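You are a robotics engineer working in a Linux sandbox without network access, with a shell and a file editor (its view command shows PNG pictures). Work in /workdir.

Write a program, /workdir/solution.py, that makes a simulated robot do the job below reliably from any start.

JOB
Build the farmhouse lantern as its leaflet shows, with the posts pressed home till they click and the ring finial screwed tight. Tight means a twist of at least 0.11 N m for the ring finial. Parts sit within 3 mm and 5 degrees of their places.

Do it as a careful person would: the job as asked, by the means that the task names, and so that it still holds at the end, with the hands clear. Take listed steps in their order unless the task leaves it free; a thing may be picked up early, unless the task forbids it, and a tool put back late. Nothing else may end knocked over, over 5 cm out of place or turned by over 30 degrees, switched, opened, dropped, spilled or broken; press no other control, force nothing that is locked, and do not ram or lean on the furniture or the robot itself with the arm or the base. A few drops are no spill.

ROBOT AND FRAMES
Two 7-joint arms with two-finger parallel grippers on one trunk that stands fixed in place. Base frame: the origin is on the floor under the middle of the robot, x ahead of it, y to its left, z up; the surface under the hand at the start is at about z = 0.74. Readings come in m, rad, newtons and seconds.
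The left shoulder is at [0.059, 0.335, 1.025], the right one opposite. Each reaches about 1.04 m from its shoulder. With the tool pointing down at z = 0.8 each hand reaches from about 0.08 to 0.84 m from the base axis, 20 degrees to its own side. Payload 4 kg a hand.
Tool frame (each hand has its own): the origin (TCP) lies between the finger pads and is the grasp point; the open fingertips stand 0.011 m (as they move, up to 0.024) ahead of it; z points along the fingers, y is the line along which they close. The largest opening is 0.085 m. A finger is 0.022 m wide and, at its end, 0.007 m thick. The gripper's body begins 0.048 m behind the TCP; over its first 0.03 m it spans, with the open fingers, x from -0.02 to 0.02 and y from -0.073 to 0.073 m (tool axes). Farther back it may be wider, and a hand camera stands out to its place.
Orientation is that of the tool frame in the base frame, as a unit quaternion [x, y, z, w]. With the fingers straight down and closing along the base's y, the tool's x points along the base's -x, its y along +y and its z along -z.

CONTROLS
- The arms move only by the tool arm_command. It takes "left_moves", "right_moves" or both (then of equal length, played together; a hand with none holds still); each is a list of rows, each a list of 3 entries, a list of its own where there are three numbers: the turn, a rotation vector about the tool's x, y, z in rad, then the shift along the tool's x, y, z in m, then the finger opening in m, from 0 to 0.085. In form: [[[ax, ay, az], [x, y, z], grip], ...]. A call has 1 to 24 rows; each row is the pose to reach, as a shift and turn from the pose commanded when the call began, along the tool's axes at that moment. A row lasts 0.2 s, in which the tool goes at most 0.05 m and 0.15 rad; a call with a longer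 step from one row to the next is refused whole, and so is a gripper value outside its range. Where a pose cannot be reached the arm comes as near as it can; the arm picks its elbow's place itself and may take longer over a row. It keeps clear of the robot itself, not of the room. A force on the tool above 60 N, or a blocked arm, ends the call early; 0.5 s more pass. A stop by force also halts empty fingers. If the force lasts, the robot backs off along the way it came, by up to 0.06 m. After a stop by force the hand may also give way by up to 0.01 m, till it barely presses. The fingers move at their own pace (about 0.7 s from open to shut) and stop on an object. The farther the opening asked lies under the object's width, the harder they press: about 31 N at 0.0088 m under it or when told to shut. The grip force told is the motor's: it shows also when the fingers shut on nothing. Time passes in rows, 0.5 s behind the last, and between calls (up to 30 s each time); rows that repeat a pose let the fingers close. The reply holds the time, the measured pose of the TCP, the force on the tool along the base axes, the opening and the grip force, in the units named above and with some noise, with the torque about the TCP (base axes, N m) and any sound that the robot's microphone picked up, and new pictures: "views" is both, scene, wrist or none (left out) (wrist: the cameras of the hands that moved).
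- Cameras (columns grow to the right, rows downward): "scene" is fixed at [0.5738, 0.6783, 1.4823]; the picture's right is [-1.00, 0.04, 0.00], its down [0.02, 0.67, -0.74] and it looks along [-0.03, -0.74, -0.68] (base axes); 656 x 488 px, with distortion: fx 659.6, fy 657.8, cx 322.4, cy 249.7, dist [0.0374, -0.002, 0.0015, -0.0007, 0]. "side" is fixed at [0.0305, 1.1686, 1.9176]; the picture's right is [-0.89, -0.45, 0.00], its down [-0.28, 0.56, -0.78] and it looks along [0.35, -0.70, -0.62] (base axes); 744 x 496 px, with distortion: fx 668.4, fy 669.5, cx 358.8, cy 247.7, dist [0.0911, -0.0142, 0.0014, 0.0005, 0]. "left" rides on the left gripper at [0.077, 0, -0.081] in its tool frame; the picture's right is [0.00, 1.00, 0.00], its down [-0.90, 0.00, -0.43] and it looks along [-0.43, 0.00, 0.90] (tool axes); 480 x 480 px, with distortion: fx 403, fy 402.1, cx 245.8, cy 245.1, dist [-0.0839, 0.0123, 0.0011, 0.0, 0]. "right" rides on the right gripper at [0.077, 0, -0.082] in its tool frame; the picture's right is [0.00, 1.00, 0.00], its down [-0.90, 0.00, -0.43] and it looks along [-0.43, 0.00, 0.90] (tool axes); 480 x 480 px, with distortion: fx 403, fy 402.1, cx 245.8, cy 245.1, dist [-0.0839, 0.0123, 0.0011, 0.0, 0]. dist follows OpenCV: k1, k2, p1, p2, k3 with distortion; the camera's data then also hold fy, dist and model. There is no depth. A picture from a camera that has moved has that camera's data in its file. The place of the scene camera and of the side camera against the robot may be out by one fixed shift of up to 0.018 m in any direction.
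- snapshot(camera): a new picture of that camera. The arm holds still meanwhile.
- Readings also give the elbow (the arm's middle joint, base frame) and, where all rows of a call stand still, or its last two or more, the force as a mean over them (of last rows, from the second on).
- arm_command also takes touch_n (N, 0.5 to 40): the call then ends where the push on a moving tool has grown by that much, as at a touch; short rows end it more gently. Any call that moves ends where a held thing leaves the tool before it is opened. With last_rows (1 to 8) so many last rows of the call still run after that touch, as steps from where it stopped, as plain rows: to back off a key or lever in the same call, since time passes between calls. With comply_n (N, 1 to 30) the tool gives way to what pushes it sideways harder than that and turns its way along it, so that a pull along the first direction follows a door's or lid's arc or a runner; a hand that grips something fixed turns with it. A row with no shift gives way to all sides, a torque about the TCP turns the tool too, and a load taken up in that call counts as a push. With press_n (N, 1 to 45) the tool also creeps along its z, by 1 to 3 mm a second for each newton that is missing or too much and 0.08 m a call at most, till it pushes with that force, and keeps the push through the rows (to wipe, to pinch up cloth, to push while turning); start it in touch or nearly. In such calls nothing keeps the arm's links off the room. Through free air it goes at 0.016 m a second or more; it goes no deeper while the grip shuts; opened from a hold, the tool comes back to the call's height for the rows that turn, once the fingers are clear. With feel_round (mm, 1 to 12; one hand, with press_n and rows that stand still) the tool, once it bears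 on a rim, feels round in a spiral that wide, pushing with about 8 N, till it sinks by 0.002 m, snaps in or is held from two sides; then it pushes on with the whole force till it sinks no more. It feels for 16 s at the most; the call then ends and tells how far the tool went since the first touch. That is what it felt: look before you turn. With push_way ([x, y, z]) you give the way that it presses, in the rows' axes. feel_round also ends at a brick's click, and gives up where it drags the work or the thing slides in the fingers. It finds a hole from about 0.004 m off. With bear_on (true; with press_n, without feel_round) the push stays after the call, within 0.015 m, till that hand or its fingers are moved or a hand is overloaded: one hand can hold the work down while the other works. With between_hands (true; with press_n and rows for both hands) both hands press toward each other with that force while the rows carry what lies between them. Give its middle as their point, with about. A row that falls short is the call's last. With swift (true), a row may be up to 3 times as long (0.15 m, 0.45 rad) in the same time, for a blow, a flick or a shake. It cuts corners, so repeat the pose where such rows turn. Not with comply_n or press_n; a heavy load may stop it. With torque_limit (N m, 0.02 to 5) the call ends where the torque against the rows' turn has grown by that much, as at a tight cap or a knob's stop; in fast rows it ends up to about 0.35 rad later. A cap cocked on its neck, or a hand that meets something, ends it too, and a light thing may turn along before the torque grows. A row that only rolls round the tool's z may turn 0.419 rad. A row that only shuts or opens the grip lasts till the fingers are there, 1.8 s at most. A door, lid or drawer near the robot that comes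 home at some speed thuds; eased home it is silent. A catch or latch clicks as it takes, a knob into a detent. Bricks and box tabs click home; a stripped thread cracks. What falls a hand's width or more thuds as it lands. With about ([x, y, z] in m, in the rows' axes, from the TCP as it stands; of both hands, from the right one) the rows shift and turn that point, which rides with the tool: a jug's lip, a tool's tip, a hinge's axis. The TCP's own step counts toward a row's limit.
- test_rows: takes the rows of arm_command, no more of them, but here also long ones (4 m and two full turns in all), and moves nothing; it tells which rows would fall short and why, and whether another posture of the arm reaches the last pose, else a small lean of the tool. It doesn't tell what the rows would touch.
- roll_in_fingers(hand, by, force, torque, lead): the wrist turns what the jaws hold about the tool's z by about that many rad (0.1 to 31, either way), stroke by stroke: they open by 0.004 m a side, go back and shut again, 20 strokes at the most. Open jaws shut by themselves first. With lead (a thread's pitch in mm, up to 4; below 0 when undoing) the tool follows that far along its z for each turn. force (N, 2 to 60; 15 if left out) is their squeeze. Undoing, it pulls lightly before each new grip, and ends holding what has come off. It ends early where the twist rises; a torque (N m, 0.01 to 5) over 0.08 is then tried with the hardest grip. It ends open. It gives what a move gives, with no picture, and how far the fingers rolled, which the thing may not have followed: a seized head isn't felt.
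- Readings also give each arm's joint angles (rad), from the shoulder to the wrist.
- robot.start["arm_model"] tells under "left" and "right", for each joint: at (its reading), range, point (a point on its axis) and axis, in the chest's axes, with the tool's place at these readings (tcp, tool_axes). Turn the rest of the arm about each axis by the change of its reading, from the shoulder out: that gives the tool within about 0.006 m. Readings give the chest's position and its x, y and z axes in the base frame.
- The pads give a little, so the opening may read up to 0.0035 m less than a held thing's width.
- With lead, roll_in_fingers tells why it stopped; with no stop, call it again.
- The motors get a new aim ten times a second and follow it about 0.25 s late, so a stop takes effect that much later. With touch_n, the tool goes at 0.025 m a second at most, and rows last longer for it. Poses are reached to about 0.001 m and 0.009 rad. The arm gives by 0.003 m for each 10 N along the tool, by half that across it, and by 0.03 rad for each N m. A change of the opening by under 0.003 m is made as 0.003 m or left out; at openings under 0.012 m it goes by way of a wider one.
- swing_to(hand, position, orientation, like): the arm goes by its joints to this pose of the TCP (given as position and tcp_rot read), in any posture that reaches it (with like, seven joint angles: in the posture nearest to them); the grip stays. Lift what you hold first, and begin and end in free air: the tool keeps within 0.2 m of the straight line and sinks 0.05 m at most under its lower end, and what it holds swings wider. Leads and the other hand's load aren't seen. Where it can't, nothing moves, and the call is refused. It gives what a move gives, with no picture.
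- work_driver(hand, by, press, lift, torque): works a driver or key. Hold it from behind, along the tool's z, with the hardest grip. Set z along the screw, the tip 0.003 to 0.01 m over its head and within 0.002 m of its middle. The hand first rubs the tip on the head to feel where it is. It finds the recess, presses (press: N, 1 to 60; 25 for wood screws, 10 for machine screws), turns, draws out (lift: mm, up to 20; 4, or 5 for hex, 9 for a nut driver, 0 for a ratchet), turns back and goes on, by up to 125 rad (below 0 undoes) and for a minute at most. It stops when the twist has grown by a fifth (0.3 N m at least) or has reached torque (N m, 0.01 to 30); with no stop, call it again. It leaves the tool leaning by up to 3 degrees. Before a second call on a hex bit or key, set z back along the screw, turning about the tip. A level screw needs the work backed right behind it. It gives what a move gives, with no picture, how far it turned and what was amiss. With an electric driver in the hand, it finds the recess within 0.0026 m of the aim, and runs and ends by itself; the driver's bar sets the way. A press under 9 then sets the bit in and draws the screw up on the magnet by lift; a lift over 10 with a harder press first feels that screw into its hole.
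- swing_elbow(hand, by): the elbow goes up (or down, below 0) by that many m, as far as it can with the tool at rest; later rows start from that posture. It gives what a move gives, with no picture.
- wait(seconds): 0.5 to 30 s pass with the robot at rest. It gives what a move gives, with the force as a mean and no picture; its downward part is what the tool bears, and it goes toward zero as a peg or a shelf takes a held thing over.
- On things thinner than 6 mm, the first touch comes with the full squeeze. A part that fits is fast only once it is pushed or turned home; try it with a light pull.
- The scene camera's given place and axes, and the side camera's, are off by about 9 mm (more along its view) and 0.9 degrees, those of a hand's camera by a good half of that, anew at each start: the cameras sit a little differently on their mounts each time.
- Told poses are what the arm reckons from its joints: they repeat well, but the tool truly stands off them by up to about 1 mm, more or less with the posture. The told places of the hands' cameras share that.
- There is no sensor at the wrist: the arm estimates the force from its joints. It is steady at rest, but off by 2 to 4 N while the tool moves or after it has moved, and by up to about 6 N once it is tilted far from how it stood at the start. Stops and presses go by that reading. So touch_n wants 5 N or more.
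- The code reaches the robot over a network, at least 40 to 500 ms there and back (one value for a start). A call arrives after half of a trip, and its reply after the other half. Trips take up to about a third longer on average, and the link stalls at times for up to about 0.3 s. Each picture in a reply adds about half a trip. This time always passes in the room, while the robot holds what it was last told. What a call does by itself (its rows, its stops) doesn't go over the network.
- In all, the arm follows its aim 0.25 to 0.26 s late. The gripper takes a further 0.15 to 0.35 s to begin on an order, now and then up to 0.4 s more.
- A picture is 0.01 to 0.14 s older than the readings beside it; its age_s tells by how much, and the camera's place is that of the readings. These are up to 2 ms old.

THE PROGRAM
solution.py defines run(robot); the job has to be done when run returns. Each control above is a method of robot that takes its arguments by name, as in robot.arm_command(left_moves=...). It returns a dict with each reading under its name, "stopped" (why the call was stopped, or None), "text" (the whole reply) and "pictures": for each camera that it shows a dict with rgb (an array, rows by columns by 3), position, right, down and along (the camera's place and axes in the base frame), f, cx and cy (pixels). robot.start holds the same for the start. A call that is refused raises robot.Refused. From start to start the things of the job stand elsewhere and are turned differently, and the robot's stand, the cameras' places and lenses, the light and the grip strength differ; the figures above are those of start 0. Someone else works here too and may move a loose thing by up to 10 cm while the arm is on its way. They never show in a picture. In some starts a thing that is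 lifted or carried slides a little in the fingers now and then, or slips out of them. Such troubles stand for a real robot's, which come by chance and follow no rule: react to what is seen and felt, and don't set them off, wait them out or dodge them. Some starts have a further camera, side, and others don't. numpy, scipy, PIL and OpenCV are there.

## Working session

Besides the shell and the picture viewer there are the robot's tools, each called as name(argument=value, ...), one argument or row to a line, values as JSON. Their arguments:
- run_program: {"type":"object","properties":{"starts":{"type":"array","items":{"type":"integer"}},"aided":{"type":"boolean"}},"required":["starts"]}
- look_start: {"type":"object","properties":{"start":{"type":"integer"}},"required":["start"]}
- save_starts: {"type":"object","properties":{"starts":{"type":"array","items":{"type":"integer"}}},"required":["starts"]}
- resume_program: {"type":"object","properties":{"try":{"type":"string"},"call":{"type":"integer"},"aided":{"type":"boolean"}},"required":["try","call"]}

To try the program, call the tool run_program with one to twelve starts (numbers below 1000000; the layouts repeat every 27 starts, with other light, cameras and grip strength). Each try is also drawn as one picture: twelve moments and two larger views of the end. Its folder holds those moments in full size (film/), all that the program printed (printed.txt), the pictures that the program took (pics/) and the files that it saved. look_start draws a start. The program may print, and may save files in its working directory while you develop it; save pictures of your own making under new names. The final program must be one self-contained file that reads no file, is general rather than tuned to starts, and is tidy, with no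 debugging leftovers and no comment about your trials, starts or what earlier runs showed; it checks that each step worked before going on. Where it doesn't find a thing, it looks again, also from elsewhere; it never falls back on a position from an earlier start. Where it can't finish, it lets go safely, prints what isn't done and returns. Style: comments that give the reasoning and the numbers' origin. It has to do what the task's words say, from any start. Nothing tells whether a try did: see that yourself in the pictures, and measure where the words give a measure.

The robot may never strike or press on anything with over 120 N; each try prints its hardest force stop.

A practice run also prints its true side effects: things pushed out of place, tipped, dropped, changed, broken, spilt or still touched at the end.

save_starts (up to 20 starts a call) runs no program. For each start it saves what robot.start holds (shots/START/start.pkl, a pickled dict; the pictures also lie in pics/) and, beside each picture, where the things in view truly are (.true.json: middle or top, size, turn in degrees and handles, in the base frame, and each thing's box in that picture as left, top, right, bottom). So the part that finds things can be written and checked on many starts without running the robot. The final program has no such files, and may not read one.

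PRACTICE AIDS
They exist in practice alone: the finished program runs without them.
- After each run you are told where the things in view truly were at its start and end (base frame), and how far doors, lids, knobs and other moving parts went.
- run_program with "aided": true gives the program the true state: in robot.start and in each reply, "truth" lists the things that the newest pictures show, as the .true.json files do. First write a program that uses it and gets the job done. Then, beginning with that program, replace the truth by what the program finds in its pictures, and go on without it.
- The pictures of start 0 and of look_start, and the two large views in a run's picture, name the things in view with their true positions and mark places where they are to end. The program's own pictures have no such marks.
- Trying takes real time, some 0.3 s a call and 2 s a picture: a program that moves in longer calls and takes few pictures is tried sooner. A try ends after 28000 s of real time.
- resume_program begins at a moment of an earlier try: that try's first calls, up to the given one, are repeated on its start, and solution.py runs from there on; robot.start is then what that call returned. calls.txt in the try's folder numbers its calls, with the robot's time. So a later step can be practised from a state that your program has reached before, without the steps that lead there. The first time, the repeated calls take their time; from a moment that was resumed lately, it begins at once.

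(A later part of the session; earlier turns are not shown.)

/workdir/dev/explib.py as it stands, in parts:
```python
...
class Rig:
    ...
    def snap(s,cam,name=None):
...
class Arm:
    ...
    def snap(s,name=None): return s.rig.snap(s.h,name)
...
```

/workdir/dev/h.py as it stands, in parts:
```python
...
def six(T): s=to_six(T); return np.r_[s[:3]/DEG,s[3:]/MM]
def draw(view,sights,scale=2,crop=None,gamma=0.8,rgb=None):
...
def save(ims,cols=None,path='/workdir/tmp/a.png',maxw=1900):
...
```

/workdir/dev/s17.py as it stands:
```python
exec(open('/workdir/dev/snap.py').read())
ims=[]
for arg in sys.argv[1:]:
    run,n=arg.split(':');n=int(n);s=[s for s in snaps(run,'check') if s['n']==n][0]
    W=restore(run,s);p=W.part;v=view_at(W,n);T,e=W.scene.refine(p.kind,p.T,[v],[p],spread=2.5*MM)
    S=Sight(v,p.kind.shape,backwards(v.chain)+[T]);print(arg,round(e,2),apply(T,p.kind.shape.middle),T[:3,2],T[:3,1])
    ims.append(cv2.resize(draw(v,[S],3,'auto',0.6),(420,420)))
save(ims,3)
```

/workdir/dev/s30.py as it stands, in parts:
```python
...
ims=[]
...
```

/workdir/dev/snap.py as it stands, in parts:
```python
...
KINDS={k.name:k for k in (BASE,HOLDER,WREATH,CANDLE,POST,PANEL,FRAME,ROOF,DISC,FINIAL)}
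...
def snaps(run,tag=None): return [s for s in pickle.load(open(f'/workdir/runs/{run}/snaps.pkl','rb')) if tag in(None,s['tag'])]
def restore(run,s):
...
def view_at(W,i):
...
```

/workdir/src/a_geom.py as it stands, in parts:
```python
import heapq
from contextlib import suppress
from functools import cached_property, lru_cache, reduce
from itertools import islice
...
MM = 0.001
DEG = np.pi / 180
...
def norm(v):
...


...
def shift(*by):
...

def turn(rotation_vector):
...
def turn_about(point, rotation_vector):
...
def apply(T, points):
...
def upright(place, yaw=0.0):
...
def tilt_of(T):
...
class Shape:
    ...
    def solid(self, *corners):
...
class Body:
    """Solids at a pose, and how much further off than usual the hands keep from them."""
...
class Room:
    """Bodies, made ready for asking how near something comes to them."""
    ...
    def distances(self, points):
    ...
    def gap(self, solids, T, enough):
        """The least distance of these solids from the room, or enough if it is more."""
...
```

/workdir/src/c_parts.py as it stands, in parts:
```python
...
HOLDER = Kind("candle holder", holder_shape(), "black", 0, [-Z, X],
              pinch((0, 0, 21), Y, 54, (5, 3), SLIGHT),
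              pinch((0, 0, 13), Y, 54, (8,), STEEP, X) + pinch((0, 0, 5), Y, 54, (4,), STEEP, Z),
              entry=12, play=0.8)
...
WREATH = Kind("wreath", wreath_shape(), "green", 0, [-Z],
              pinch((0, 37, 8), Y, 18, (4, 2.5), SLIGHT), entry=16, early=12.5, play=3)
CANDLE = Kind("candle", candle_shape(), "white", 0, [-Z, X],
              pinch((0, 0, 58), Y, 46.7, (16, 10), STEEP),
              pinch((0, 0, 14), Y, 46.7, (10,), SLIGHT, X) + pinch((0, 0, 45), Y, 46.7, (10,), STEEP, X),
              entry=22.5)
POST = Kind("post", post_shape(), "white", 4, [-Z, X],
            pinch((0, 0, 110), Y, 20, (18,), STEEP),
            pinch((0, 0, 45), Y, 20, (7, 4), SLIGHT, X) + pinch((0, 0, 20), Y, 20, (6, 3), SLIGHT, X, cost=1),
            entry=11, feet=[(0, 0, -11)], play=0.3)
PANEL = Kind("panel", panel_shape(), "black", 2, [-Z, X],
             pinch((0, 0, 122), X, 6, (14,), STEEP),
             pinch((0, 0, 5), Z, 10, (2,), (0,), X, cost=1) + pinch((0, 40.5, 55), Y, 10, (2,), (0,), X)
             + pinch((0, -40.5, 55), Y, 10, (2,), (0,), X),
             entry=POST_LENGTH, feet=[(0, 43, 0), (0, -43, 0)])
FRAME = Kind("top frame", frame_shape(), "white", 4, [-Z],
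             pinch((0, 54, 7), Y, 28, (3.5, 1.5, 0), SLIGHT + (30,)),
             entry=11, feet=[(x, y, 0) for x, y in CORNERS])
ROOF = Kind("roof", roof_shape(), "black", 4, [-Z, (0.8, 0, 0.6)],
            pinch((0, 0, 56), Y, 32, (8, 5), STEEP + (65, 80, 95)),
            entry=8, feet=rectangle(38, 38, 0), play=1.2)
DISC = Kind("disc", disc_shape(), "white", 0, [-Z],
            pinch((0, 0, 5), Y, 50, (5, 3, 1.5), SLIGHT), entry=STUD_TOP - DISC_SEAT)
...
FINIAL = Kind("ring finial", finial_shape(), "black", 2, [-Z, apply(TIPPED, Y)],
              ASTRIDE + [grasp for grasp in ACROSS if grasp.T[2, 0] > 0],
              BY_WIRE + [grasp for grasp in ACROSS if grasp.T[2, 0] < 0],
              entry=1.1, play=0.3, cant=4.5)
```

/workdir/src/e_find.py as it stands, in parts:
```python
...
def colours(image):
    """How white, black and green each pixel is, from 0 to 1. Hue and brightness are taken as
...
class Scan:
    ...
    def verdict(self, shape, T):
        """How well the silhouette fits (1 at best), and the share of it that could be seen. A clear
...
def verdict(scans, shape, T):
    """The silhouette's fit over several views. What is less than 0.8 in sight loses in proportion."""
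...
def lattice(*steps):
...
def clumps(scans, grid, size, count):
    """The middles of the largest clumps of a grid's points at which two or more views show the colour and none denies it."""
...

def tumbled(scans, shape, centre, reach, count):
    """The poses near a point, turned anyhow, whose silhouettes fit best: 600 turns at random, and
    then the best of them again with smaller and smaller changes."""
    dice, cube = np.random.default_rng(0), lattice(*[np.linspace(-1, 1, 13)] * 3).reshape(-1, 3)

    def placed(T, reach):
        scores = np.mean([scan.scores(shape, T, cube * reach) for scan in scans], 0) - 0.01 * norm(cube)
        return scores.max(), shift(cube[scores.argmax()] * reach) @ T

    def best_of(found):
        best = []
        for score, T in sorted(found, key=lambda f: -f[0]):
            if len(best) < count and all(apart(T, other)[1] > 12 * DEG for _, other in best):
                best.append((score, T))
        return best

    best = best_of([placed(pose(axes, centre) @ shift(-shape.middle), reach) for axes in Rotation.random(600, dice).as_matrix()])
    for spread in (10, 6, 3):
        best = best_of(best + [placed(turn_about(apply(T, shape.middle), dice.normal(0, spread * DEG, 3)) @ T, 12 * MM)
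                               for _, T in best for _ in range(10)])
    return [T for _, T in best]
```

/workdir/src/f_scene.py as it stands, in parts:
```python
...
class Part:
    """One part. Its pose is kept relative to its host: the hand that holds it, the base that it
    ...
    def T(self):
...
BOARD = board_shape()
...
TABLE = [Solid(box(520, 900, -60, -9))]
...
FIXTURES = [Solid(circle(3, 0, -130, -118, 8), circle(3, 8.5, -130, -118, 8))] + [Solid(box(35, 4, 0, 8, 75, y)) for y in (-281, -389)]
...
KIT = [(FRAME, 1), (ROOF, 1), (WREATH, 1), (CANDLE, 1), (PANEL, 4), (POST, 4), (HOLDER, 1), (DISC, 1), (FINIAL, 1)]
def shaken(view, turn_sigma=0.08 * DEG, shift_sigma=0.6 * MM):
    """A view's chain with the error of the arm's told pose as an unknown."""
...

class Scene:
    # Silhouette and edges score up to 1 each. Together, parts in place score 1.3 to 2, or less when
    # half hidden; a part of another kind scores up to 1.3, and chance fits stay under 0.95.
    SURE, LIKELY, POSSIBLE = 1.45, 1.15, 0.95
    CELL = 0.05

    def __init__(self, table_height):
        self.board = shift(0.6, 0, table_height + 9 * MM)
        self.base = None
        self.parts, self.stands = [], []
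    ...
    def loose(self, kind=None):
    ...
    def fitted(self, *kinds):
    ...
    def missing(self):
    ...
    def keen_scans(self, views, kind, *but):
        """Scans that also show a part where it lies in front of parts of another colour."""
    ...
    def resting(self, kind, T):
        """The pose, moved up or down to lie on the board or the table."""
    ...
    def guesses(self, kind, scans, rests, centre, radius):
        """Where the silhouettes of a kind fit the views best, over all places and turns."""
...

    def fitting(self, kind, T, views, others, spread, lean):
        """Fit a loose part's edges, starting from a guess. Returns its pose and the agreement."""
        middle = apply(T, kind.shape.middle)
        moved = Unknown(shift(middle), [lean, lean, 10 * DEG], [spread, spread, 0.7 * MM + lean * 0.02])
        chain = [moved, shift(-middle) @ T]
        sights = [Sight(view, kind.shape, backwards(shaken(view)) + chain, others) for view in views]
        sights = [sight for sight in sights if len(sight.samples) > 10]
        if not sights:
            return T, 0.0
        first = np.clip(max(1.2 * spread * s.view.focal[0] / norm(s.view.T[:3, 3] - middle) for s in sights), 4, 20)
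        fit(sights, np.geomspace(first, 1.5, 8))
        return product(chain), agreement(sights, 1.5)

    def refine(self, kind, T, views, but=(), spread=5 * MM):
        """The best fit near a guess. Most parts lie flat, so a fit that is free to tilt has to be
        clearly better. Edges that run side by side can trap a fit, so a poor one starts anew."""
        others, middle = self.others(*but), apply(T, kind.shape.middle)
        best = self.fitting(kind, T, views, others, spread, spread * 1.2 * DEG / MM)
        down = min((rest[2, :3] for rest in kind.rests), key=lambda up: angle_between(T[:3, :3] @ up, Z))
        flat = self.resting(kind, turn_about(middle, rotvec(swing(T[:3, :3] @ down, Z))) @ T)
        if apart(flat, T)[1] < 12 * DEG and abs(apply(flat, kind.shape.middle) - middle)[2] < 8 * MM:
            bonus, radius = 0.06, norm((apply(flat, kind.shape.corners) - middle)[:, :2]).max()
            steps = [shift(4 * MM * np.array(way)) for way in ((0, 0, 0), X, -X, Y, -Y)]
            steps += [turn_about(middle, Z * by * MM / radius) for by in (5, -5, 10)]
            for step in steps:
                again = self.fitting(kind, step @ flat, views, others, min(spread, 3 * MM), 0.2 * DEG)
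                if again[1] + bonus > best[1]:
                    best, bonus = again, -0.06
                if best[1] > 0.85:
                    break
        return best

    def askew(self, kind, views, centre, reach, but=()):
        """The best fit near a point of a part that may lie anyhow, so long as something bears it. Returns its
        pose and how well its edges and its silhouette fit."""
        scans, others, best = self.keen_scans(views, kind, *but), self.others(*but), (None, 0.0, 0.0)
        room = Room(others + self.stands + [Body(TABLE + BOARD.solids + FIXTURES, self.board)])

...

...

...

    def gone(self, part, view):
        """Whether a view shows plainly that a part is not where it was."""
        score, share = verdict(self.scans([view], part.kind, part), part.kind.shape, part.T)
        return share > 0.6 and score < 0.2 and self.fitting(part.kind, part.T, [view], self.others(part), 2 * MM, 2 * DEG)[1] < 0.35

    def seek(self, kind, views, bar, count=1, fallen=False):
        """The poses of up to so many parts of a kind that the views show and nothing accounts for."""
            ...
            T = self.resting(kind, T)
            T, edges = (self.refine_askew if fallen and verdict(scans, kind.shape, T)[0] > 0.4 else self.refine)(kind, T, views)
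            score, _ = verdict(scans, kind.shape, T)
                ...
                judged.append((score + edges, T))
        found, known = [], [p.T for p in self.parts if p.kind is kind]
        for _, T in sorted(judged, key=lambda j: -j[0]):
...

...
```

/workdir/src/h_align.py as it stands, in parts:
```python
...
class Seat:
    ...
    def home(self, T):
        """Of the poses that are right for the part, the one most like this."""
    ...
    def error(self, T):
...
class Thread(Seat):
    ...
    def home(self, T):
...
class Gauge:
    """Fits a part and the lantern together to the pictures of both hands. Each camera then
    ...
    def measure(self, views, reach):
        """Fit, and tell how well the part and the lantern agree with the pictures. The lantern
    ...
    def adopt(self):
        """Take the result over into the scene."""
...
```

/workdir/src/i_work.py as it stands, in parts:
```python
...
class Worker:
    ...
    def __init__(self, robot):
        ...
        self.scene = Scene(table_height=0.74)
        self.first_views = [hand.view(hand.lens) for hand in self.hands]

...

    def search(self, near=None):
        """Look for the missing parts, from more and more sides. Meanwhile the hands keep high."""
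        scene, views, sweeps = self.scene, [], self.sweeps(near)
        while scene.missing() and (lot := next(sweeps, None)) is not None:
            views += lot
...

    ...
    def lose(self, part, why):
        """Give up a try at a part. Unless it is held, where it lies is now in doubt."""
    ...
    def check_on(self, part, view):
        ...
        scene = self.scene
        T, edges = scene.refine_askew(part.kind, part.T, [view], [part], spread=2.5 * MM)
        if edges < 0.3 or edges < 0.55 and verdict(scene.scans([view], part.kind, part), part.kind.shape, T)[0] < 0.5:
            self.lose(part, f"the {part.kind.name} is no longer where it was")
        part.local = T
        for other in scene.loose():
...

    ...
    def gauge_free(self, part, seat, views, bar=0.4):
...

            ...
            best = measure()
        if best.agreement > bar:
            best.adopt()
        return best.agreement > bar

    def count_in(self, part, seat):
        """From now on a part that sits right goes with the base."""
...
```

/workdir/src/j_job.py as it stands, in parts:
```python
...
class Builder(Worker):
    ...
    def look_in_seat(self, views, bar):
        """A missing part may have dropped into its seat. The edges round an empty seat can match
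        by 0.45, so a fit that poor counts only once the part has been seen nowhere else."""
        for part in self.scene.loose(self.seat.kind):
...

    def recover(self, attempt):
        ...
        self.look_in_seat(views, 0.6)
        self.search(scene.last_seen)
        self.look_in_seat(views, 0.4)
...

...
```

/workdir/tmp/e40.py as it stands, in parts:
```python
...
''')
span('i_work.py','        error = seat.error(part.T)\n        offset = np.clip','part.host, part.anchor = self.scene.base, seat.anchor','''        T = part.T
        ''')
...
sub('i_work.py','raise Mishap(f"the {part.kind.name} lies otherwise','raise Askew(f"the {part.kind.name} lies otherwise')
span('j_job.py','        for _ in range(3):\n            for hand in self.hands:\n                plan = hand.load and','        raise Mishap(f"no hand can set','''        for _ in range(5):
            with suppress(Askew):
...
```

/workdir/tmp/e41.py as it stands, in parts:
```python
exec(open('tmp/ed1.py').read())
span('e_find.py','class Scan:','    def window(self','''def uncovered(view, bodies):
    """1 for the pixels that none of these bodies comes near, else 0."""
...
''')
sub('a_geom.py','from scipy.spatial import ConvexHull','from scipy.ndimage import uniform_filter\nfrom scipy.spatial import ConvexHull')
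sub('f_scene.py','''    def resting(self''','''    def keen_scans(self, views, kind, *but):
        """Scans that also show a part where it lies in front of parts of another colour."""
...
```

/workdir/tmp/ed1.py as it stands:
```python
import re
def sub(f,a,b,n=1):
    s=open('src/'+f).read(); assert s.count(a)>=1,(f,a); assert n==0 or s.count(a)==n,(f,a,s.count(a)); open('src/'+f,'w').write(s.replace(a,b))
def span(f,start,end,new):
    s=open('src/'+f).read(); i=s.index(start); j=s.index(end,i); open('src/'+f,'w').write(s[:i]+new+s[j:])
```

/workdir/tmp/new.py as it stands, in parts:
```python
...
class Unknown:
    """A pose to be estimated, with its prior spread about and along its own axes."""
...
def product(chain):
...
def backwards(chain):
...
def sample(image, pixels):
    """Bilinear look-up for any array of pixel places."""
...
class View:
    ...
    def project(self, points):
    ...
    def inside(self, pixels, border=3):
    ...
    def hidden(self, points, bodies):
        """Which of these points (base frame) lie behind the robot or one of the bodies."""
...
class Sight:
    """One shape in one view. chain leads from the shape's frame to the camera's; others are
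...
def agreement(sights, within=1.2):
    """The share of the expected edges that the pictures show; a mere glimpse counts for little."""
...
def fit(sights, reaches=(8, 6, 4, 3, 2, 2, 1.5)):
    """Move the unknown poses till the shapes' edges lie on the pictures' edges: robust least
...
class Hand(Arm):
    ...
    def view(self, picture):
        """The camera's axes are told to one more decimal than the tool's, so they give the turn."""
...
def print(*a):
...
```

View /workdir/tmp/a.png

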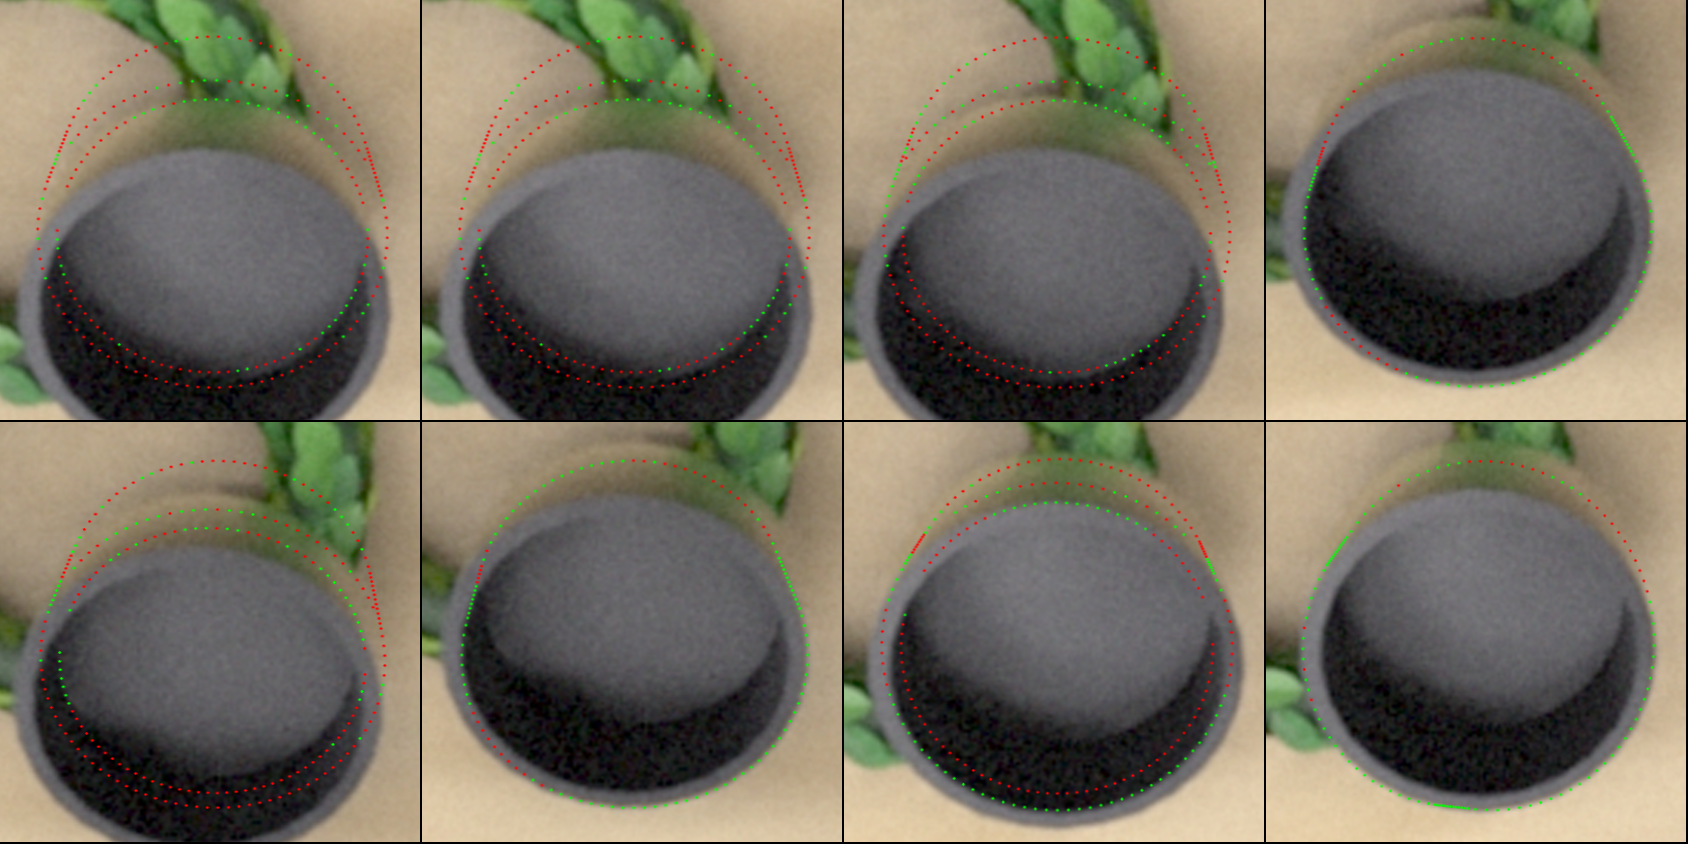

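```bash
cd /workdir; cat > tmp/e42.py <<'EOF'
exec(open('tmp/ed1.py').read())
span('f_scene.py','    def fitting(self','    def refine(self','''    def fitting(self, kind, T, views, others, spread, lean):
        """Fit a loose part's edges, starting from a guess."""
        middle = apply(T, kind.shape.middle)
        moved = Unknown(shift(middle), [lean, lean, 10 * DEG], [spread, spread, 0.7 * MM + lean * 0.02])
        chain = [moved, shift(-middle) @ T]
        sights = [Sight(view, kind.shape, backwards(shaken(view)) + chain, others) for view in views]
        sights = [sight for sight in sights if len(sight.samples) > 10]
        if not sights:
            return Fit(T, 0.0, 1.0)
        first = np.clip(max(1.2 * spread * s.view.focal[0] / norm(s.view.T[:3, 3] - middle) for s in sights), 4, 20)
        fit(sights, np.geomspace(first, 1.5, 8))
        return Fit(product(chain), agreement(sights, 1.5), sum(sight.vote.sum() for sight in sights if len(sight.samples)))

''')
sub('f_scene.py','''class Scene:
''','''# A fitted pose, the share of its edges that the pictures show, and how much edge there should be.
Fit = namedtuple("Fit", "T edges length")


class Scene:
''')
sub('a_geom.py','from contextlib','from collections import namedtuple\nfrom contextlib')
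sub('a_geom.py','cached_property, lru_cache, reduce','cached_property, lru_cache')
sub('f_scene.py','''                if again[1] + bonus > best[1]:
                    best, bonus = again, -0.06
                if best[1] > 0.85:''','''                if again.edges + bonus > best.edges:
                    best, bonus = again, -0.06
                if best.edges > 0.85:''')
sub('f_scene.py','2 * MM, 2 * DEG)[1] < 0.35','2 * MM, 2 * DEG).edges < 0.35')
span('f_scene.py','    def askew(self','    def gone(self','''    def askew(self, kind, views, centre, reach, but=(), rival=None):
        """The best fit near a point of a part that may lie anyhow, so long as something bears it; or None.
        Of two fits that agree alike, the one that accounts for more edges is the true one. With so many
        starts false fits agree by up to 0.75, so a rival has to be beaten clearly."""
        scans, others, middle = self.keen_scans(views, kind, *but), self.others(*but), kind.shape.middle
        room = Room(others + self.stands + [Body(TABLE + BOARD.solids + FIXTURES, self.board)])

        def borne(T):
            return room.gap(kind.shape.solids, T, 20 * MM) < 8 * MM and room.distances(apply(T, kind.shape.corners)).min() > -8 * MM

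        def best_of(starts, known):
            fits = [self.fitting(kind, T, views, others, 4 * MM, 6 * DEG) for T in starts]
            fits = [found for found in fits if found.edges > 0.5 and borne(found.T)] + [known] * bool(known)
            longest = max((found.length for found in fits), default=1.0)
            return max(fits, key=lambda found: (found.edges - 0.4) * found.length / longest + 0.5 * verdict(scans, kind.shape, found.T)[0], default=None)

        # A silhouette hardly tells one end from the other, or how a part is turned about its own axis.
        best = best_of([T @ turn_about(middle, X * by) for T in tumbled(scans, kind.shape, centre, reach, 10) for by in (0, np.pi)], None)
        best = best and best_of([best.T @ turn(Z * by * DEG) for by in (0, 15, -15, 30, -30)], best)
        return best if best and (not rival or best.edges > max(rival.edges + 0.12, 0.72)) else rival

    def refine_askew(self, kind, T, views, but=(), spread=5 * MM):
        """As refine, but a part that fits poorly may also lie across the board's edge or lean on
        something. What stands in a rack can't, and a panel seen edge-on always fits poorly."""
        best = self.refine(kind, T, views, but, spread)
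        if best.edges > (0.55 if kind in (POST, PANEL) and tilt_of(best.T) < 5 * DEG else 0.8):
            return best
        return self.askew(kind, views, apply(best.T, kind.shape.middle), 24 * MM, but, best)

''')
sub('f_scene.py','T, edges = (self.refine_askew','T, edges, _ = (self.refine_askew')
sub('i_work.py','T, edges = scene.refine_askew','T, edges, _ = scene.refine_askew')
EOF
python3 tmp/e42.py; sed -i 's/T,e=f(/T,e,_=f(/' dev/s30.py; sed -i 's/T,e=W.scene.refine/T,e,_=W.scene.refine/' dev/s17.py
time OMP_NUM_THREADS=1 python3 dev/s30.py 027_start188:58 027_start188:102 027_start188:44 027_start188:116
```

```text
027_start188:58 refine 0.31 [ 0.698 -0.273  0.761] tilt 0.0 [0.29 0.69]
027_start188:58 refine_askew 0.75 [ 0.683 -0.265  0.761] tilt 119.9 [0.78 0.72]
027_start188:102 refine 0.38 [ 0.698 -0.273  0.761] tilt 0.0 [0.28 0.69]
027_start188:102 refine_askew 0.38 [ 0.698 -0.273  0.761] tilt 0.0 [0.28 0.69]
027_start188:44 refine 0.34 [ 0.694 -0.271  0.761] tilt 0.0 [0.3  0.71]
027_start188:44 refine_askew 0.34 [ 0.694 -0.271  0.761] tilt 0.0 [0.3  0.71]
027_start188:116 refine 0.48 [ 0.69  -0.267  0.765] tilt 9.3 [0.75 0.72]
027_start188:116 refine_askew 0.48 [ 0.69  -0.267  0.765] tilt 9.3 [0.75 0.72]
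real	0m10.211s
user	0m9.882s
sys	0m0.189s
```

View /workdir/tmp/a.png

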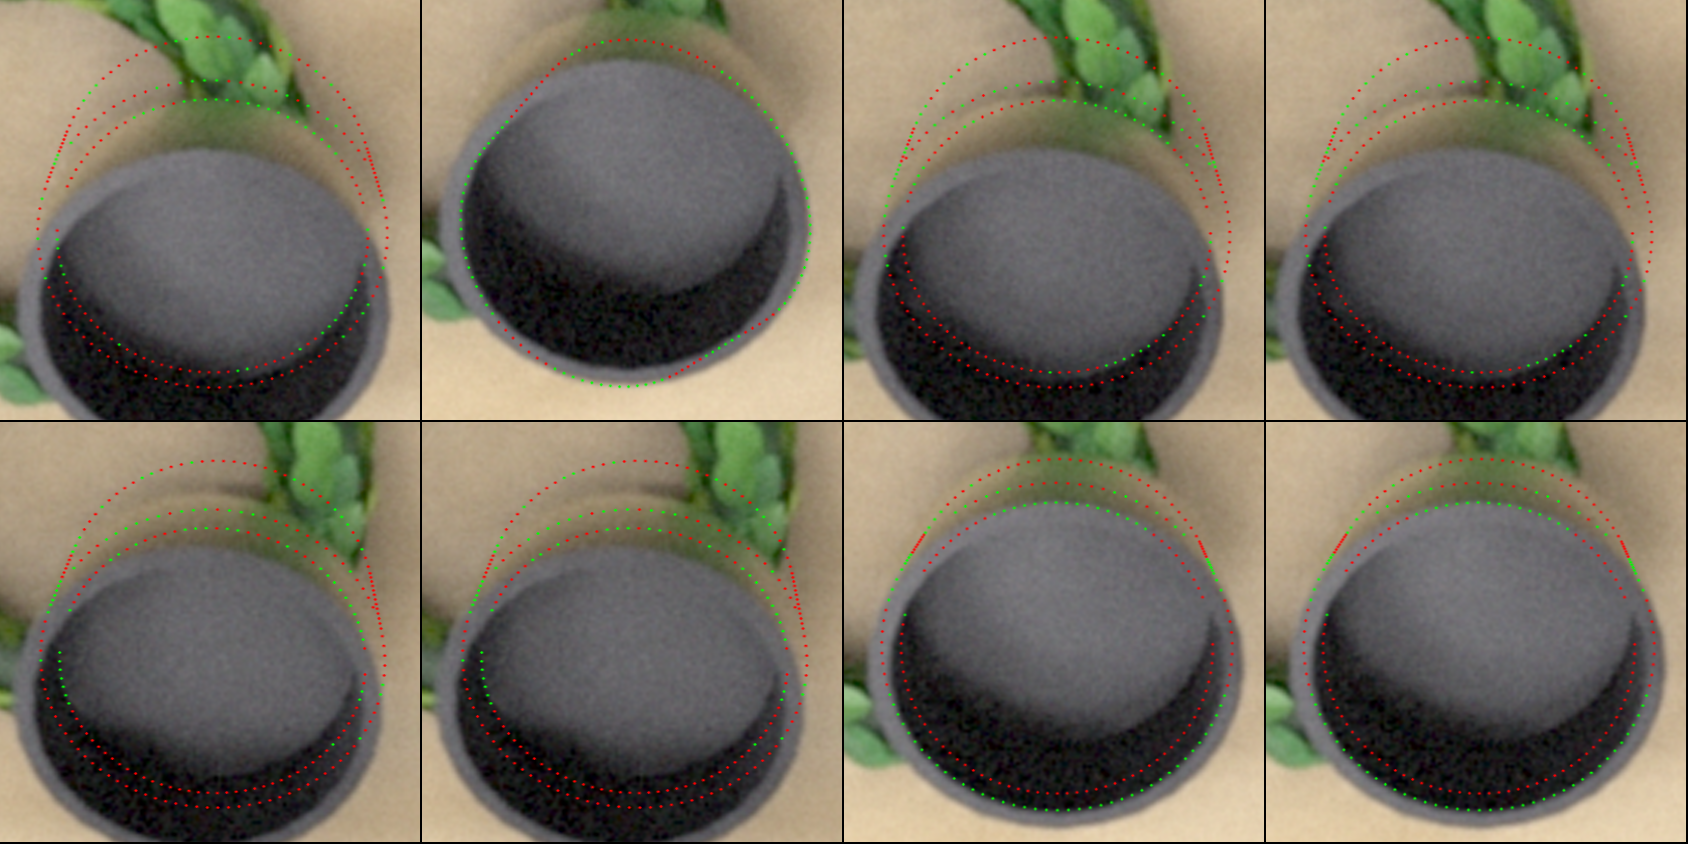

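```bash
cd /workdir; cat > dev/s33.py <<'EOF'
# space search with the views of a recovery: RUN n_from n_to kind
exec(open('/workdir/dev/snap.py').read())
run,a,b,kind=sys.argv[1],int(sys.argv[2]),int(sys.argv[3]),KINDS[sys.argv[4]]
s=[s for s in snaps(run) if s['n']<=b][-1]
W=restore(run,s);sc=W.scene
lost=[p for p in sc.parts if p.kind is kind and p.host is not sc.base and (sum(q.kind is kind for q in sc.parts)==dict(KIT)[kind])][:1] if kind not in (POST,PANEL) else []
for p in lost: sc.parts.remove(p)
views=[view_at(W,i) for i in range(a,b+1) if isinstance(W.L[i][2],dict) and W.L[i][2].get('pictures')]
print(len(views),'views')
t=time.time();scans=sc.keen_scans(views,kind)
grid=lattice(np.arange(0.25,sc.board[0,3]+0.3,0.008),np.arange(-0.6,0.6,0.008),sc.board[2,3]+np.arange(-0.005,0.26,0.008))
size=np.ptp(kind.shape.corners,axis=0).max()
ims=[]
for c in clumps(scans,grid,size,3):
    f=sc.askew(kind,views,c,max(0.024,0.3*size));print(c,f and (apply(f.T,kind.shape.middle),round(tilt_of(f.T)/DEG),round(f.edges,2),round(f.length),np.round(verdict(scans,kind.shape,f.T),2)),round(time.time()-t,1))
    if f and not ims: ims=[cv2.resize(draw(v,[Sight(v,kind.shape,backwards(v.chain)+[f.T],sc.others())],4,'auto',0.6),(300,300)) for v in views if v.inside(v.project(f.T[:3,3]))]
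save(ims,4)
EOF
OMP_NUM_THREADS=1 python3 dev/s33.py 027_start188 30 40 "candle holder";OMP_NUM_THREADS=1 python3 dev/s33.py 027_start188 30 44 "candle holder"
```

```text
3 views
[ 0.695 -0.27   0.779] (array([ 0.695, -0.27 ,  0.776]), 119, np.float64(0.8), 179, array([0.86, 0.88])) 3.4
[ 0.851 -0.422  0.758] (array([ 0.872, -0.422,  0.755]), 21, np.float64(0.51), 315, array([0.46, 0.28])) 6.0
[0.716 0.131 0.837] None 8.1
4 views
[ 0.694 -0.27   0.776] (array([ 0.694, -0.27 ,  0.777]), 1, np.float64(0.74), 600, array([0.84, 0.9 ])) 4.8
[ 0.851 -0.422  0.758] (array([ 0.872, -0.421,  0.755]), 20, np.float64(0.51), 316, array([0.43, 0.28])) 7.5
[0.716 0.131 0.837] None 9.7
```

View /workdir/tmp/a.png

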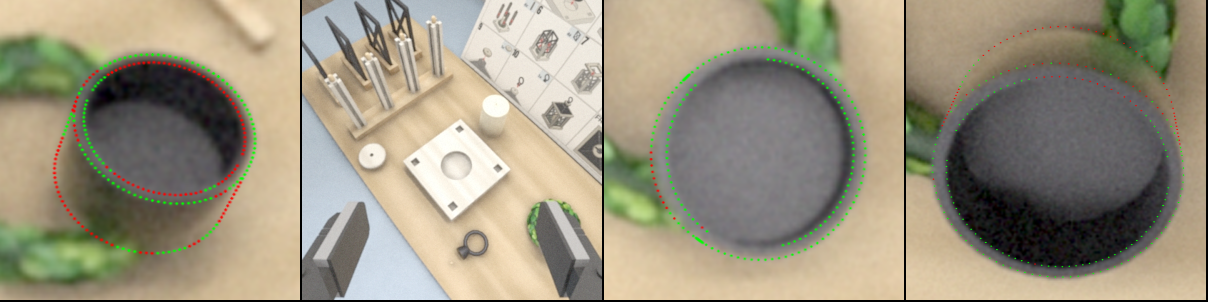

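```bash
cd /workdir; cat > dev/s34.py <<'EOF'
# colour verdict of fitted parts (true) and of the empty seat (false) in the lantern views of recoveries
exec(open('/workdir/dev/snap.py').read())
import collections
T_=collections.defaultdict(list);F_=collections.defaultdict(list)
for run in sorted(glob.glob('/workdir/runs/02[5-7]_*')):
    run=run.split('/')[-1]
    if run.startswith('026'): continue
    S=snaps(run)
    for i,s in enumerate(S):
        if s['tag']!='lantern': continue
        W=restore(run,s);sc=W.scene
        idx=[j for j in range(s['n']+1,min(len(W.L),s['n']+14)) if isinstance(W.L[j][2],dict) and W.L[j][2].get('pictures')][:2]
        views=[view_at(W,j) for j in idx]
        for p in sc.fitted(): T_[p.kind.name].append(round(verdict(sc.keen_scans(views,p.kind,p),p.kind.shape,p.T)[0],2))
        if W.seat: F_[W.seat.kind.name].append(round(verdict(sc.keen_scans(views,W.seat.kind,*sc.loose(W.seat.kind)),W.seat.kind.shape,W.seat.T)[0],2))
for k,v in T_.items(): print('true',k,sorted(v)[:8],'..',max(v))
for k,v in F_.items(): print('seat',k,sorted(v))
EOF
OMP_NUM_THREADS=1 python3 dev/s34.py
```

```text
true top frame [0.18, 0.2, 0.22, 0.26, 0.28, 0.29, 0.29, 0.29] .. 0.38
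true roof [0.23, 0.26, 0.26, 0.26, 0.26, 0.26, 0.26, 0.26] .. 0.27
true wreath [-0.01, -0.01, 0.0, 0.0, -0.0, -0.0, -0.0, -0.0] .. 0.84
true candle [0.0, 0.0, 0.0, 0.0, 0.0, 0.0, 0.0, 0.0] .. 0.0
true panel [-0.13, -0.13, -0.13, -0.12, -0.12, -0.11, -0.11, -0.06] .. 0.78
true post [-0.01, 0.0, 0.0, 0.0, 0.0, 0.0, 0.0, 0.0] .. 0.74
true candle holder [0.0, 0.0, 0.0, 0.0, 0.0, 0.0, 0.0, 0.0] .. 0.3
true disc [0.04, 0.05, 0.06, 0.08, 0.1, 0.1, 0.1, 0.11] .. 0.2
true ring finial [0.42] .. 0.42
seat ring finial [0.04, 0.05, 0.06, 0.06, 0.06, 0.06, 0.06, 0.06, 0.06, 0.06, 0.07, 0.07, 0.09, 0.09, 0.09, 0.09, 0.09, 0.1, 0.1, 0.1]
seat post [-0.08, -0.08, -0.07, -0.07, -0.04, 0.0, 0.0, 0.57, 0.59]
seat panel [-0.09, 0.1, 0.1, 0.15, 0.15, 0.15]
seat candle holder [-0.0, -0.0, 0.0, 0.0, 0.0, -0.0, 0.01]
seat candle [0.0]
```

```bash
cd /workdir; cat > dev/s34.py <<'EOF'
exec(open('/workdir/dev/snap.py').read())
import collections
def shows(sc,kind,T,views,but):
    points = apply(T, np.vstack([(solid.points + solid.middle) / 2 for solid in kind.shape.solids]))
    seen = [sample(view.colours[kind.colour], view.project(points))[~view.hidden(points, sc.others(*but))] for view in views]
    seen=np.concatenate(seen)
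    return round(float(seen.mean()),2) if len(seen) else -1
T_=collections.defaultdict(list);F_=collections.defaultdict(list)
for run in sorted(glob.glob('/workdir/runs/02[5-7]_*')):
    run=run.split('/')[-1]
    if run.startswith('026'): continue
    S=snaps(run)
    for i,s in enumerate(S):
        if s['tag']!='lantern': continue
        W=restore(run,s);sc=W.scene
        idx=[j for j in range(s['n']+1,min(len(W.L),s['n']+14)) if isinstance(W.L[j][2],dict) and W.L[j][2].get('pictures')][:2]
        views=[view_at(W,j) for j in idx]
        for p in sc.fitted()[-2:] if len(sc.fitted())<3 else sorted(sc.fitted(),key=lambda p:[HOLDER,WREATH,CANDLE,POST,PANEL,FRAME,ROOF,DISC,FINIAL].index(p.kind))[-1:]: T_[p.kind.name].append(shows(sc,p.kind,p.T,views,[p]))
        if W.seat:
            F_[W.seat.kind.name].append(shows(sc,W.seat.kind,W.seat.T,views,sc.loose(W.seat.kind)))
            if W.seat.kind is HOLDER:
                for p in sc.loose(HOLDER): sc.parts.remove(p)
                p=Part(HOLDER,W.seat.T);sc.parts.append(p);G=Gauge(sc,W.seat,p,near=p.T).measure(views,6);print('empty',round(G.agreement,2),six(W.seat.error(product(G.chains[p]))).round(1))
for k,v in T_.items(): print('true',k,sorted(v)[:8],'..',max(v))
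for k,v in F_.items(): print('seat',k,sorted(v))
EOF
OMP_NUM_THREADS=1 python3 dev/s34.py
```

```text
empty 0.69 [ -0.2  -2.5   0.   -0.5   0.4 -11.3]
empty 0.62 [  1.   -1.3  -0.   -0.3   0.6 -10.8]
empty 0.69 [  0.5  -1.3  -0.   -0.5   0.3 -11.2]
empty 0.66 [  0.6  -1.4  -0.   -0.    0.5 -11.4]
empty 0.69 [ -0.2  -1.5  -0.   -0.2  -0.8 -12. ]
empty 0.61 [  0.7  -1.6  -0.    0.1   0.5 -11.8]
empty 0.63 [  1.3  -1.3  -0.   -0.3   0.5 -11.4]
true disc [0.71, 0.89, 0.94, 0.95, 0.96, 0.96, 0.97, 0.98] .. 1.0
true candle [1.0, 1.0, 1.0] .. 1.0
true post [0.72, 0.73, 0.76, 0.77, 0.77, 0.77, 0.8] .. 0.8
true ring finial [0.98] .. 0.98
true panel [0.99, 0.99, 0.99, 1.0, 1.0] .. 1.0
true wreath [1.0] .. 1.0
true candle holder [-1] .. -1
seat ring finial [0.0, 0.0, 0.0, 0.0, 0.0, 0.01, 0.01, 0.07, 0.07, 0.08, 0.08, 0.08, 0.08, 0.08, 0.08, 0.08, 0.08, 0.08, 0.09, 0.47]
seat post [0.0, 0.08, 0.1, 0.1, 0.11, 0.12, 0.48, 0.64, 0.65]
seat panel [0.12, 0.32, 0.33, 0.33, 0.37, 0.45]
seat candle holder [0.0, 0.0, 0.0, 0.0, 0.0, 0.0, 0.0]
seat candle [1.0]
```

```bash
cd /workdir; cat > tmp/e43.py <<'EOF'
exec(open('tmp/ed1.py').read())
sub('f_scene.py','''    def gone(self''','''    def coloured(self, part, T, views):
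        """Whether a part at this pose has its colour wherever it is in sight. Truly 0.7 of it has, or more."""
        points = apply(T, np.vstack([(solid.points + solid.middle) / 2 for solid in part.kind.shape.solids]))
        seen = [sample(view.colours[part.kind.colour], view.project(points))[~view.hidden(points, self.others(part)) & view.inside(view.project(points))]
                for view in views]
        return np.concatenate(seen + [[0.5]]).mean() > 0.3

    def gone(self''')
span('i_work.py','        if best.agreement > bar:\n','    def count_in','''        # The edges round an empty seat can look like the part's, but its colour is missing.
        found = best.agreement > bar and self.scene.coloured(part, product(best.chains[part]), views)
        if found:
            best.adopt()
        return found

''')
sub('j_job.py','''        """A missing part may have dropped into its seat. The edges round an empty seat can match
        by 0.45, so a fit that poor counts only once the part has been seen nowhere else."""''','''        """A missing part may have dropped into its seat. Chance fits agree by up to 0.45, so a fit
        that poor counts only once the part has been seen nowhere else."""''')
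sub('e_find.py','''def tumbled(scans, shape, centre, reach, count):
    """The poses near a point, turned anyhow, whose silhouettes fit best: 600 turns at random, and
    then the best of them again with smaller and smaller changes."""
    dice, cube = np.random.default_rng(0), lattice(*[np.linspace(-1, 1, 13)] * 3).reshape(-1, 3)
''','''def tumbled(scans, kind, centre, reach, count):
    """The poses near a point, turned anyhow, whose silhouettes fit best: 600 turns at random, and
    then the best of them again with smaller and smaller changes. The best level ones go with them."""
    shape, dice, cube = kind.shape, np.random.default_rng(0), lattice(*[np.linspace(-1, 1, 13)] * 3).reshape(-1, 3)
''')
sub('e_find.py','''    return [T for _, T in best]
''','''    for rest in kind.rests:
        best += best_of([placed(upright(centre, yaw * DEG) @ rest @ shift(-shape.middle), reach) for yaw in range(0, 360, 8)])[:2]
    return [T for _, T in best]
''')
sub('f_scene.py','tumbled(scans, kind.shape, centre, reach, 10)','tumbled(scans, kind, centre, reach, 8)')
span('f_scene.py','    def seek(self','        found, known = [], [p.T','''    def strays(self, kind, views):
        """Fits of a part that lies on or against other things, wherever its colour clumps over the table."""
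        x, z, size = self.board[0, 3], self.board[2, 3], np.ptp(kind.shape.corners, axis=0).max()
        grid = lattice(*(np.arange(low, high, 8 * MM) for low, high in ((0.25, x + 0.25), (-0.6, 0.6), (z - 5 * MM, z + 0.26))))
        fits = [self.askew(kind, views, centre, max(24 * MM, 0.3 * size)) for centre in clumps(self.keen_scans(views, kind), grid, size, 3)]
        return [found for found in fits if found and found.edges > 0.6]

    def seek(self, kind, views, bar, count=1, fallen=False):
        """The poses of up to so many parts of a kind that the views show and nothing accounts for."""
        rests = kind.rests if fallen or kind is FINIAL else kind.rests[:1]
        scans = self.scans(views, kind)
        fits = [self.refine(kind, self.resting(kind, T), views) for T in self.guesses(kind, scans, rests, self.board[:3, 3], 0.65)[:2 * count + 3]]
        judged = [(verdict(scans, kind.shape, T)[0], edges, T) for T, edges, _ in fits]
        if fallen and sum(score > 0.6 and edges > 0.8 for score, edges, _ in judged) < count:
            # With its greater freedom such a fit agrees better by chance.
            scans = self.keen_scans(views, kind)
            judged += [(max(verdict(scans, kind.shape, T)[0], 0), edges - 0.08, T) for T, edges, _ in self.strays(kind, views)]
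        judged = [(score + edges, T) for score, edges, T in judged if score > 0.45 and edges > 0.35 and score + edges > bar]
''')
span('i_work.py','    def search(self','        while scene.missing()','''    def search(self, views=(), near=None):
        """Look for the missing parts, from more and more sides. Meanwhile the hands keep high."""
        scene, views, sweeps = self.scene, list(views), self.sweeps(near)
''')
sub('j_job.py','self.search(scene.last_seen)','self.search(views + self.glimpses, scene.last_seen)\n        self.glimpses = []')
sub('i_work.py','''        self.first_views =''','''        self.glimpses = []   # close views in which a part wasn't where it was thought to be
        self.first_views =''')
sub('i_work.py','''            self.lose(part, f"the {part.kind.name} is no longer where it was")
''','''            self.glimpses = [view]
            self.lose(part, f"the {part.kind.name} is no longer where it was")
''')
EOF
python3 tmp/e43.py; cat > dev/s35.py <<'EOF'
exec(open('/workdir/dev/snap.py').read())
import collections
T_=collections.defaultdict(list)
for run in sorted(glob.glob('/workdir/runs/027_*')):
    run=run.split('/')[-1]
    S=snaps(run)
    for i,s in enumerate(S[:-1]):
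        if s['tag']!='free' or S[i-1]['tag'] not in('held','free') or (s['seat'][0]=='ring finial' and S[i-1]['tag']=='free'): continue
        W=restore(run,s);sc=W.scene;part=W.part
        if not all(isinstance(W.L[j][2],dict) and W.L[j][2].get('pictures') for j in (s['n']-1,s['n'])): continue
        views=[view_at(W,s['n']-1),view_at(W,s['n'])];T=W.seat.home(part.T) if part.kind is not FINIAL else part.T
        points = apply(T, np.vstack([(solid.points + solid.middle) / 2 for solid in part.kind.shape.solids]))
        seen = [sample(view.colours[part.kind.colour], view.project(points))[~view.hidden(points, sc.others(part)) & view.inside(view.project(points))] for view in views]
        T_[part.kind.name].append((round(float(np.concatenate(seen+[[0.5]]).mean()),2),len(np.concatenate(seen))))
for k,v in T_.items(): print(k,sorted(v)[:6],'..',max(v))
EOF
OMP_NUM_THREADS=1 python3 dev/s35.py
```

```text
candle holder [(1.0, 674), (1.0, 675), (1.0, 890), (1.0, 948), (1.0, 959), (1.0, 989)] .. (1.0, 1002)
wreath [(1.0, 1574), (1.0, 1575), (1.0, 1575), (1.0, 1578), (1.0, 1659), (1.0, 2844)] .. (1.0, 3460)
candle [(1.0, 1263), (1.0, 1414), (1.0, 1488), (1.0, 1578), (1.0, 1690), (1.0, 1690)] .. (1.0, 1714)
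post [(0.65, 1402), (0.66, 1402), (0.66, 1402), (0.67, 1402), (0.69, 1398), (0.7, 1402)] .. (0.86, 1300)
panel [(0.93, 1511), (0.95, 1463), (0.96, 1270), (0.97, 1318), (0.97, 1393), (0.97, 1445)] .. (1.0, 1515)
top frame [(0.99, 1242), (0.99, 1321), (1.0, 1176), (1.0, 1179), (1.0, 1204), (1.0, 1264)] .. (1.0, 1348)
roof [(0.88, 1650), (0.89, 1650), (0.89, 1650), (0.89, 1650), (0.89, 1650), (0.89, 1650)] .. (0.9, 1650)
disc [(0.81, 820), (0.88, 1435), (0.89, 1459), (0.96, 1451), (0.97, 1440), (0.98, 1438)] .. (1.0, 1461)
ring finial [(0.89, 1686), (0.96, 1686), (0.96, 1686), (0.96, 1686), (0.97, 1686), (0.98, 1686)] .. (0.99, 1686)
```

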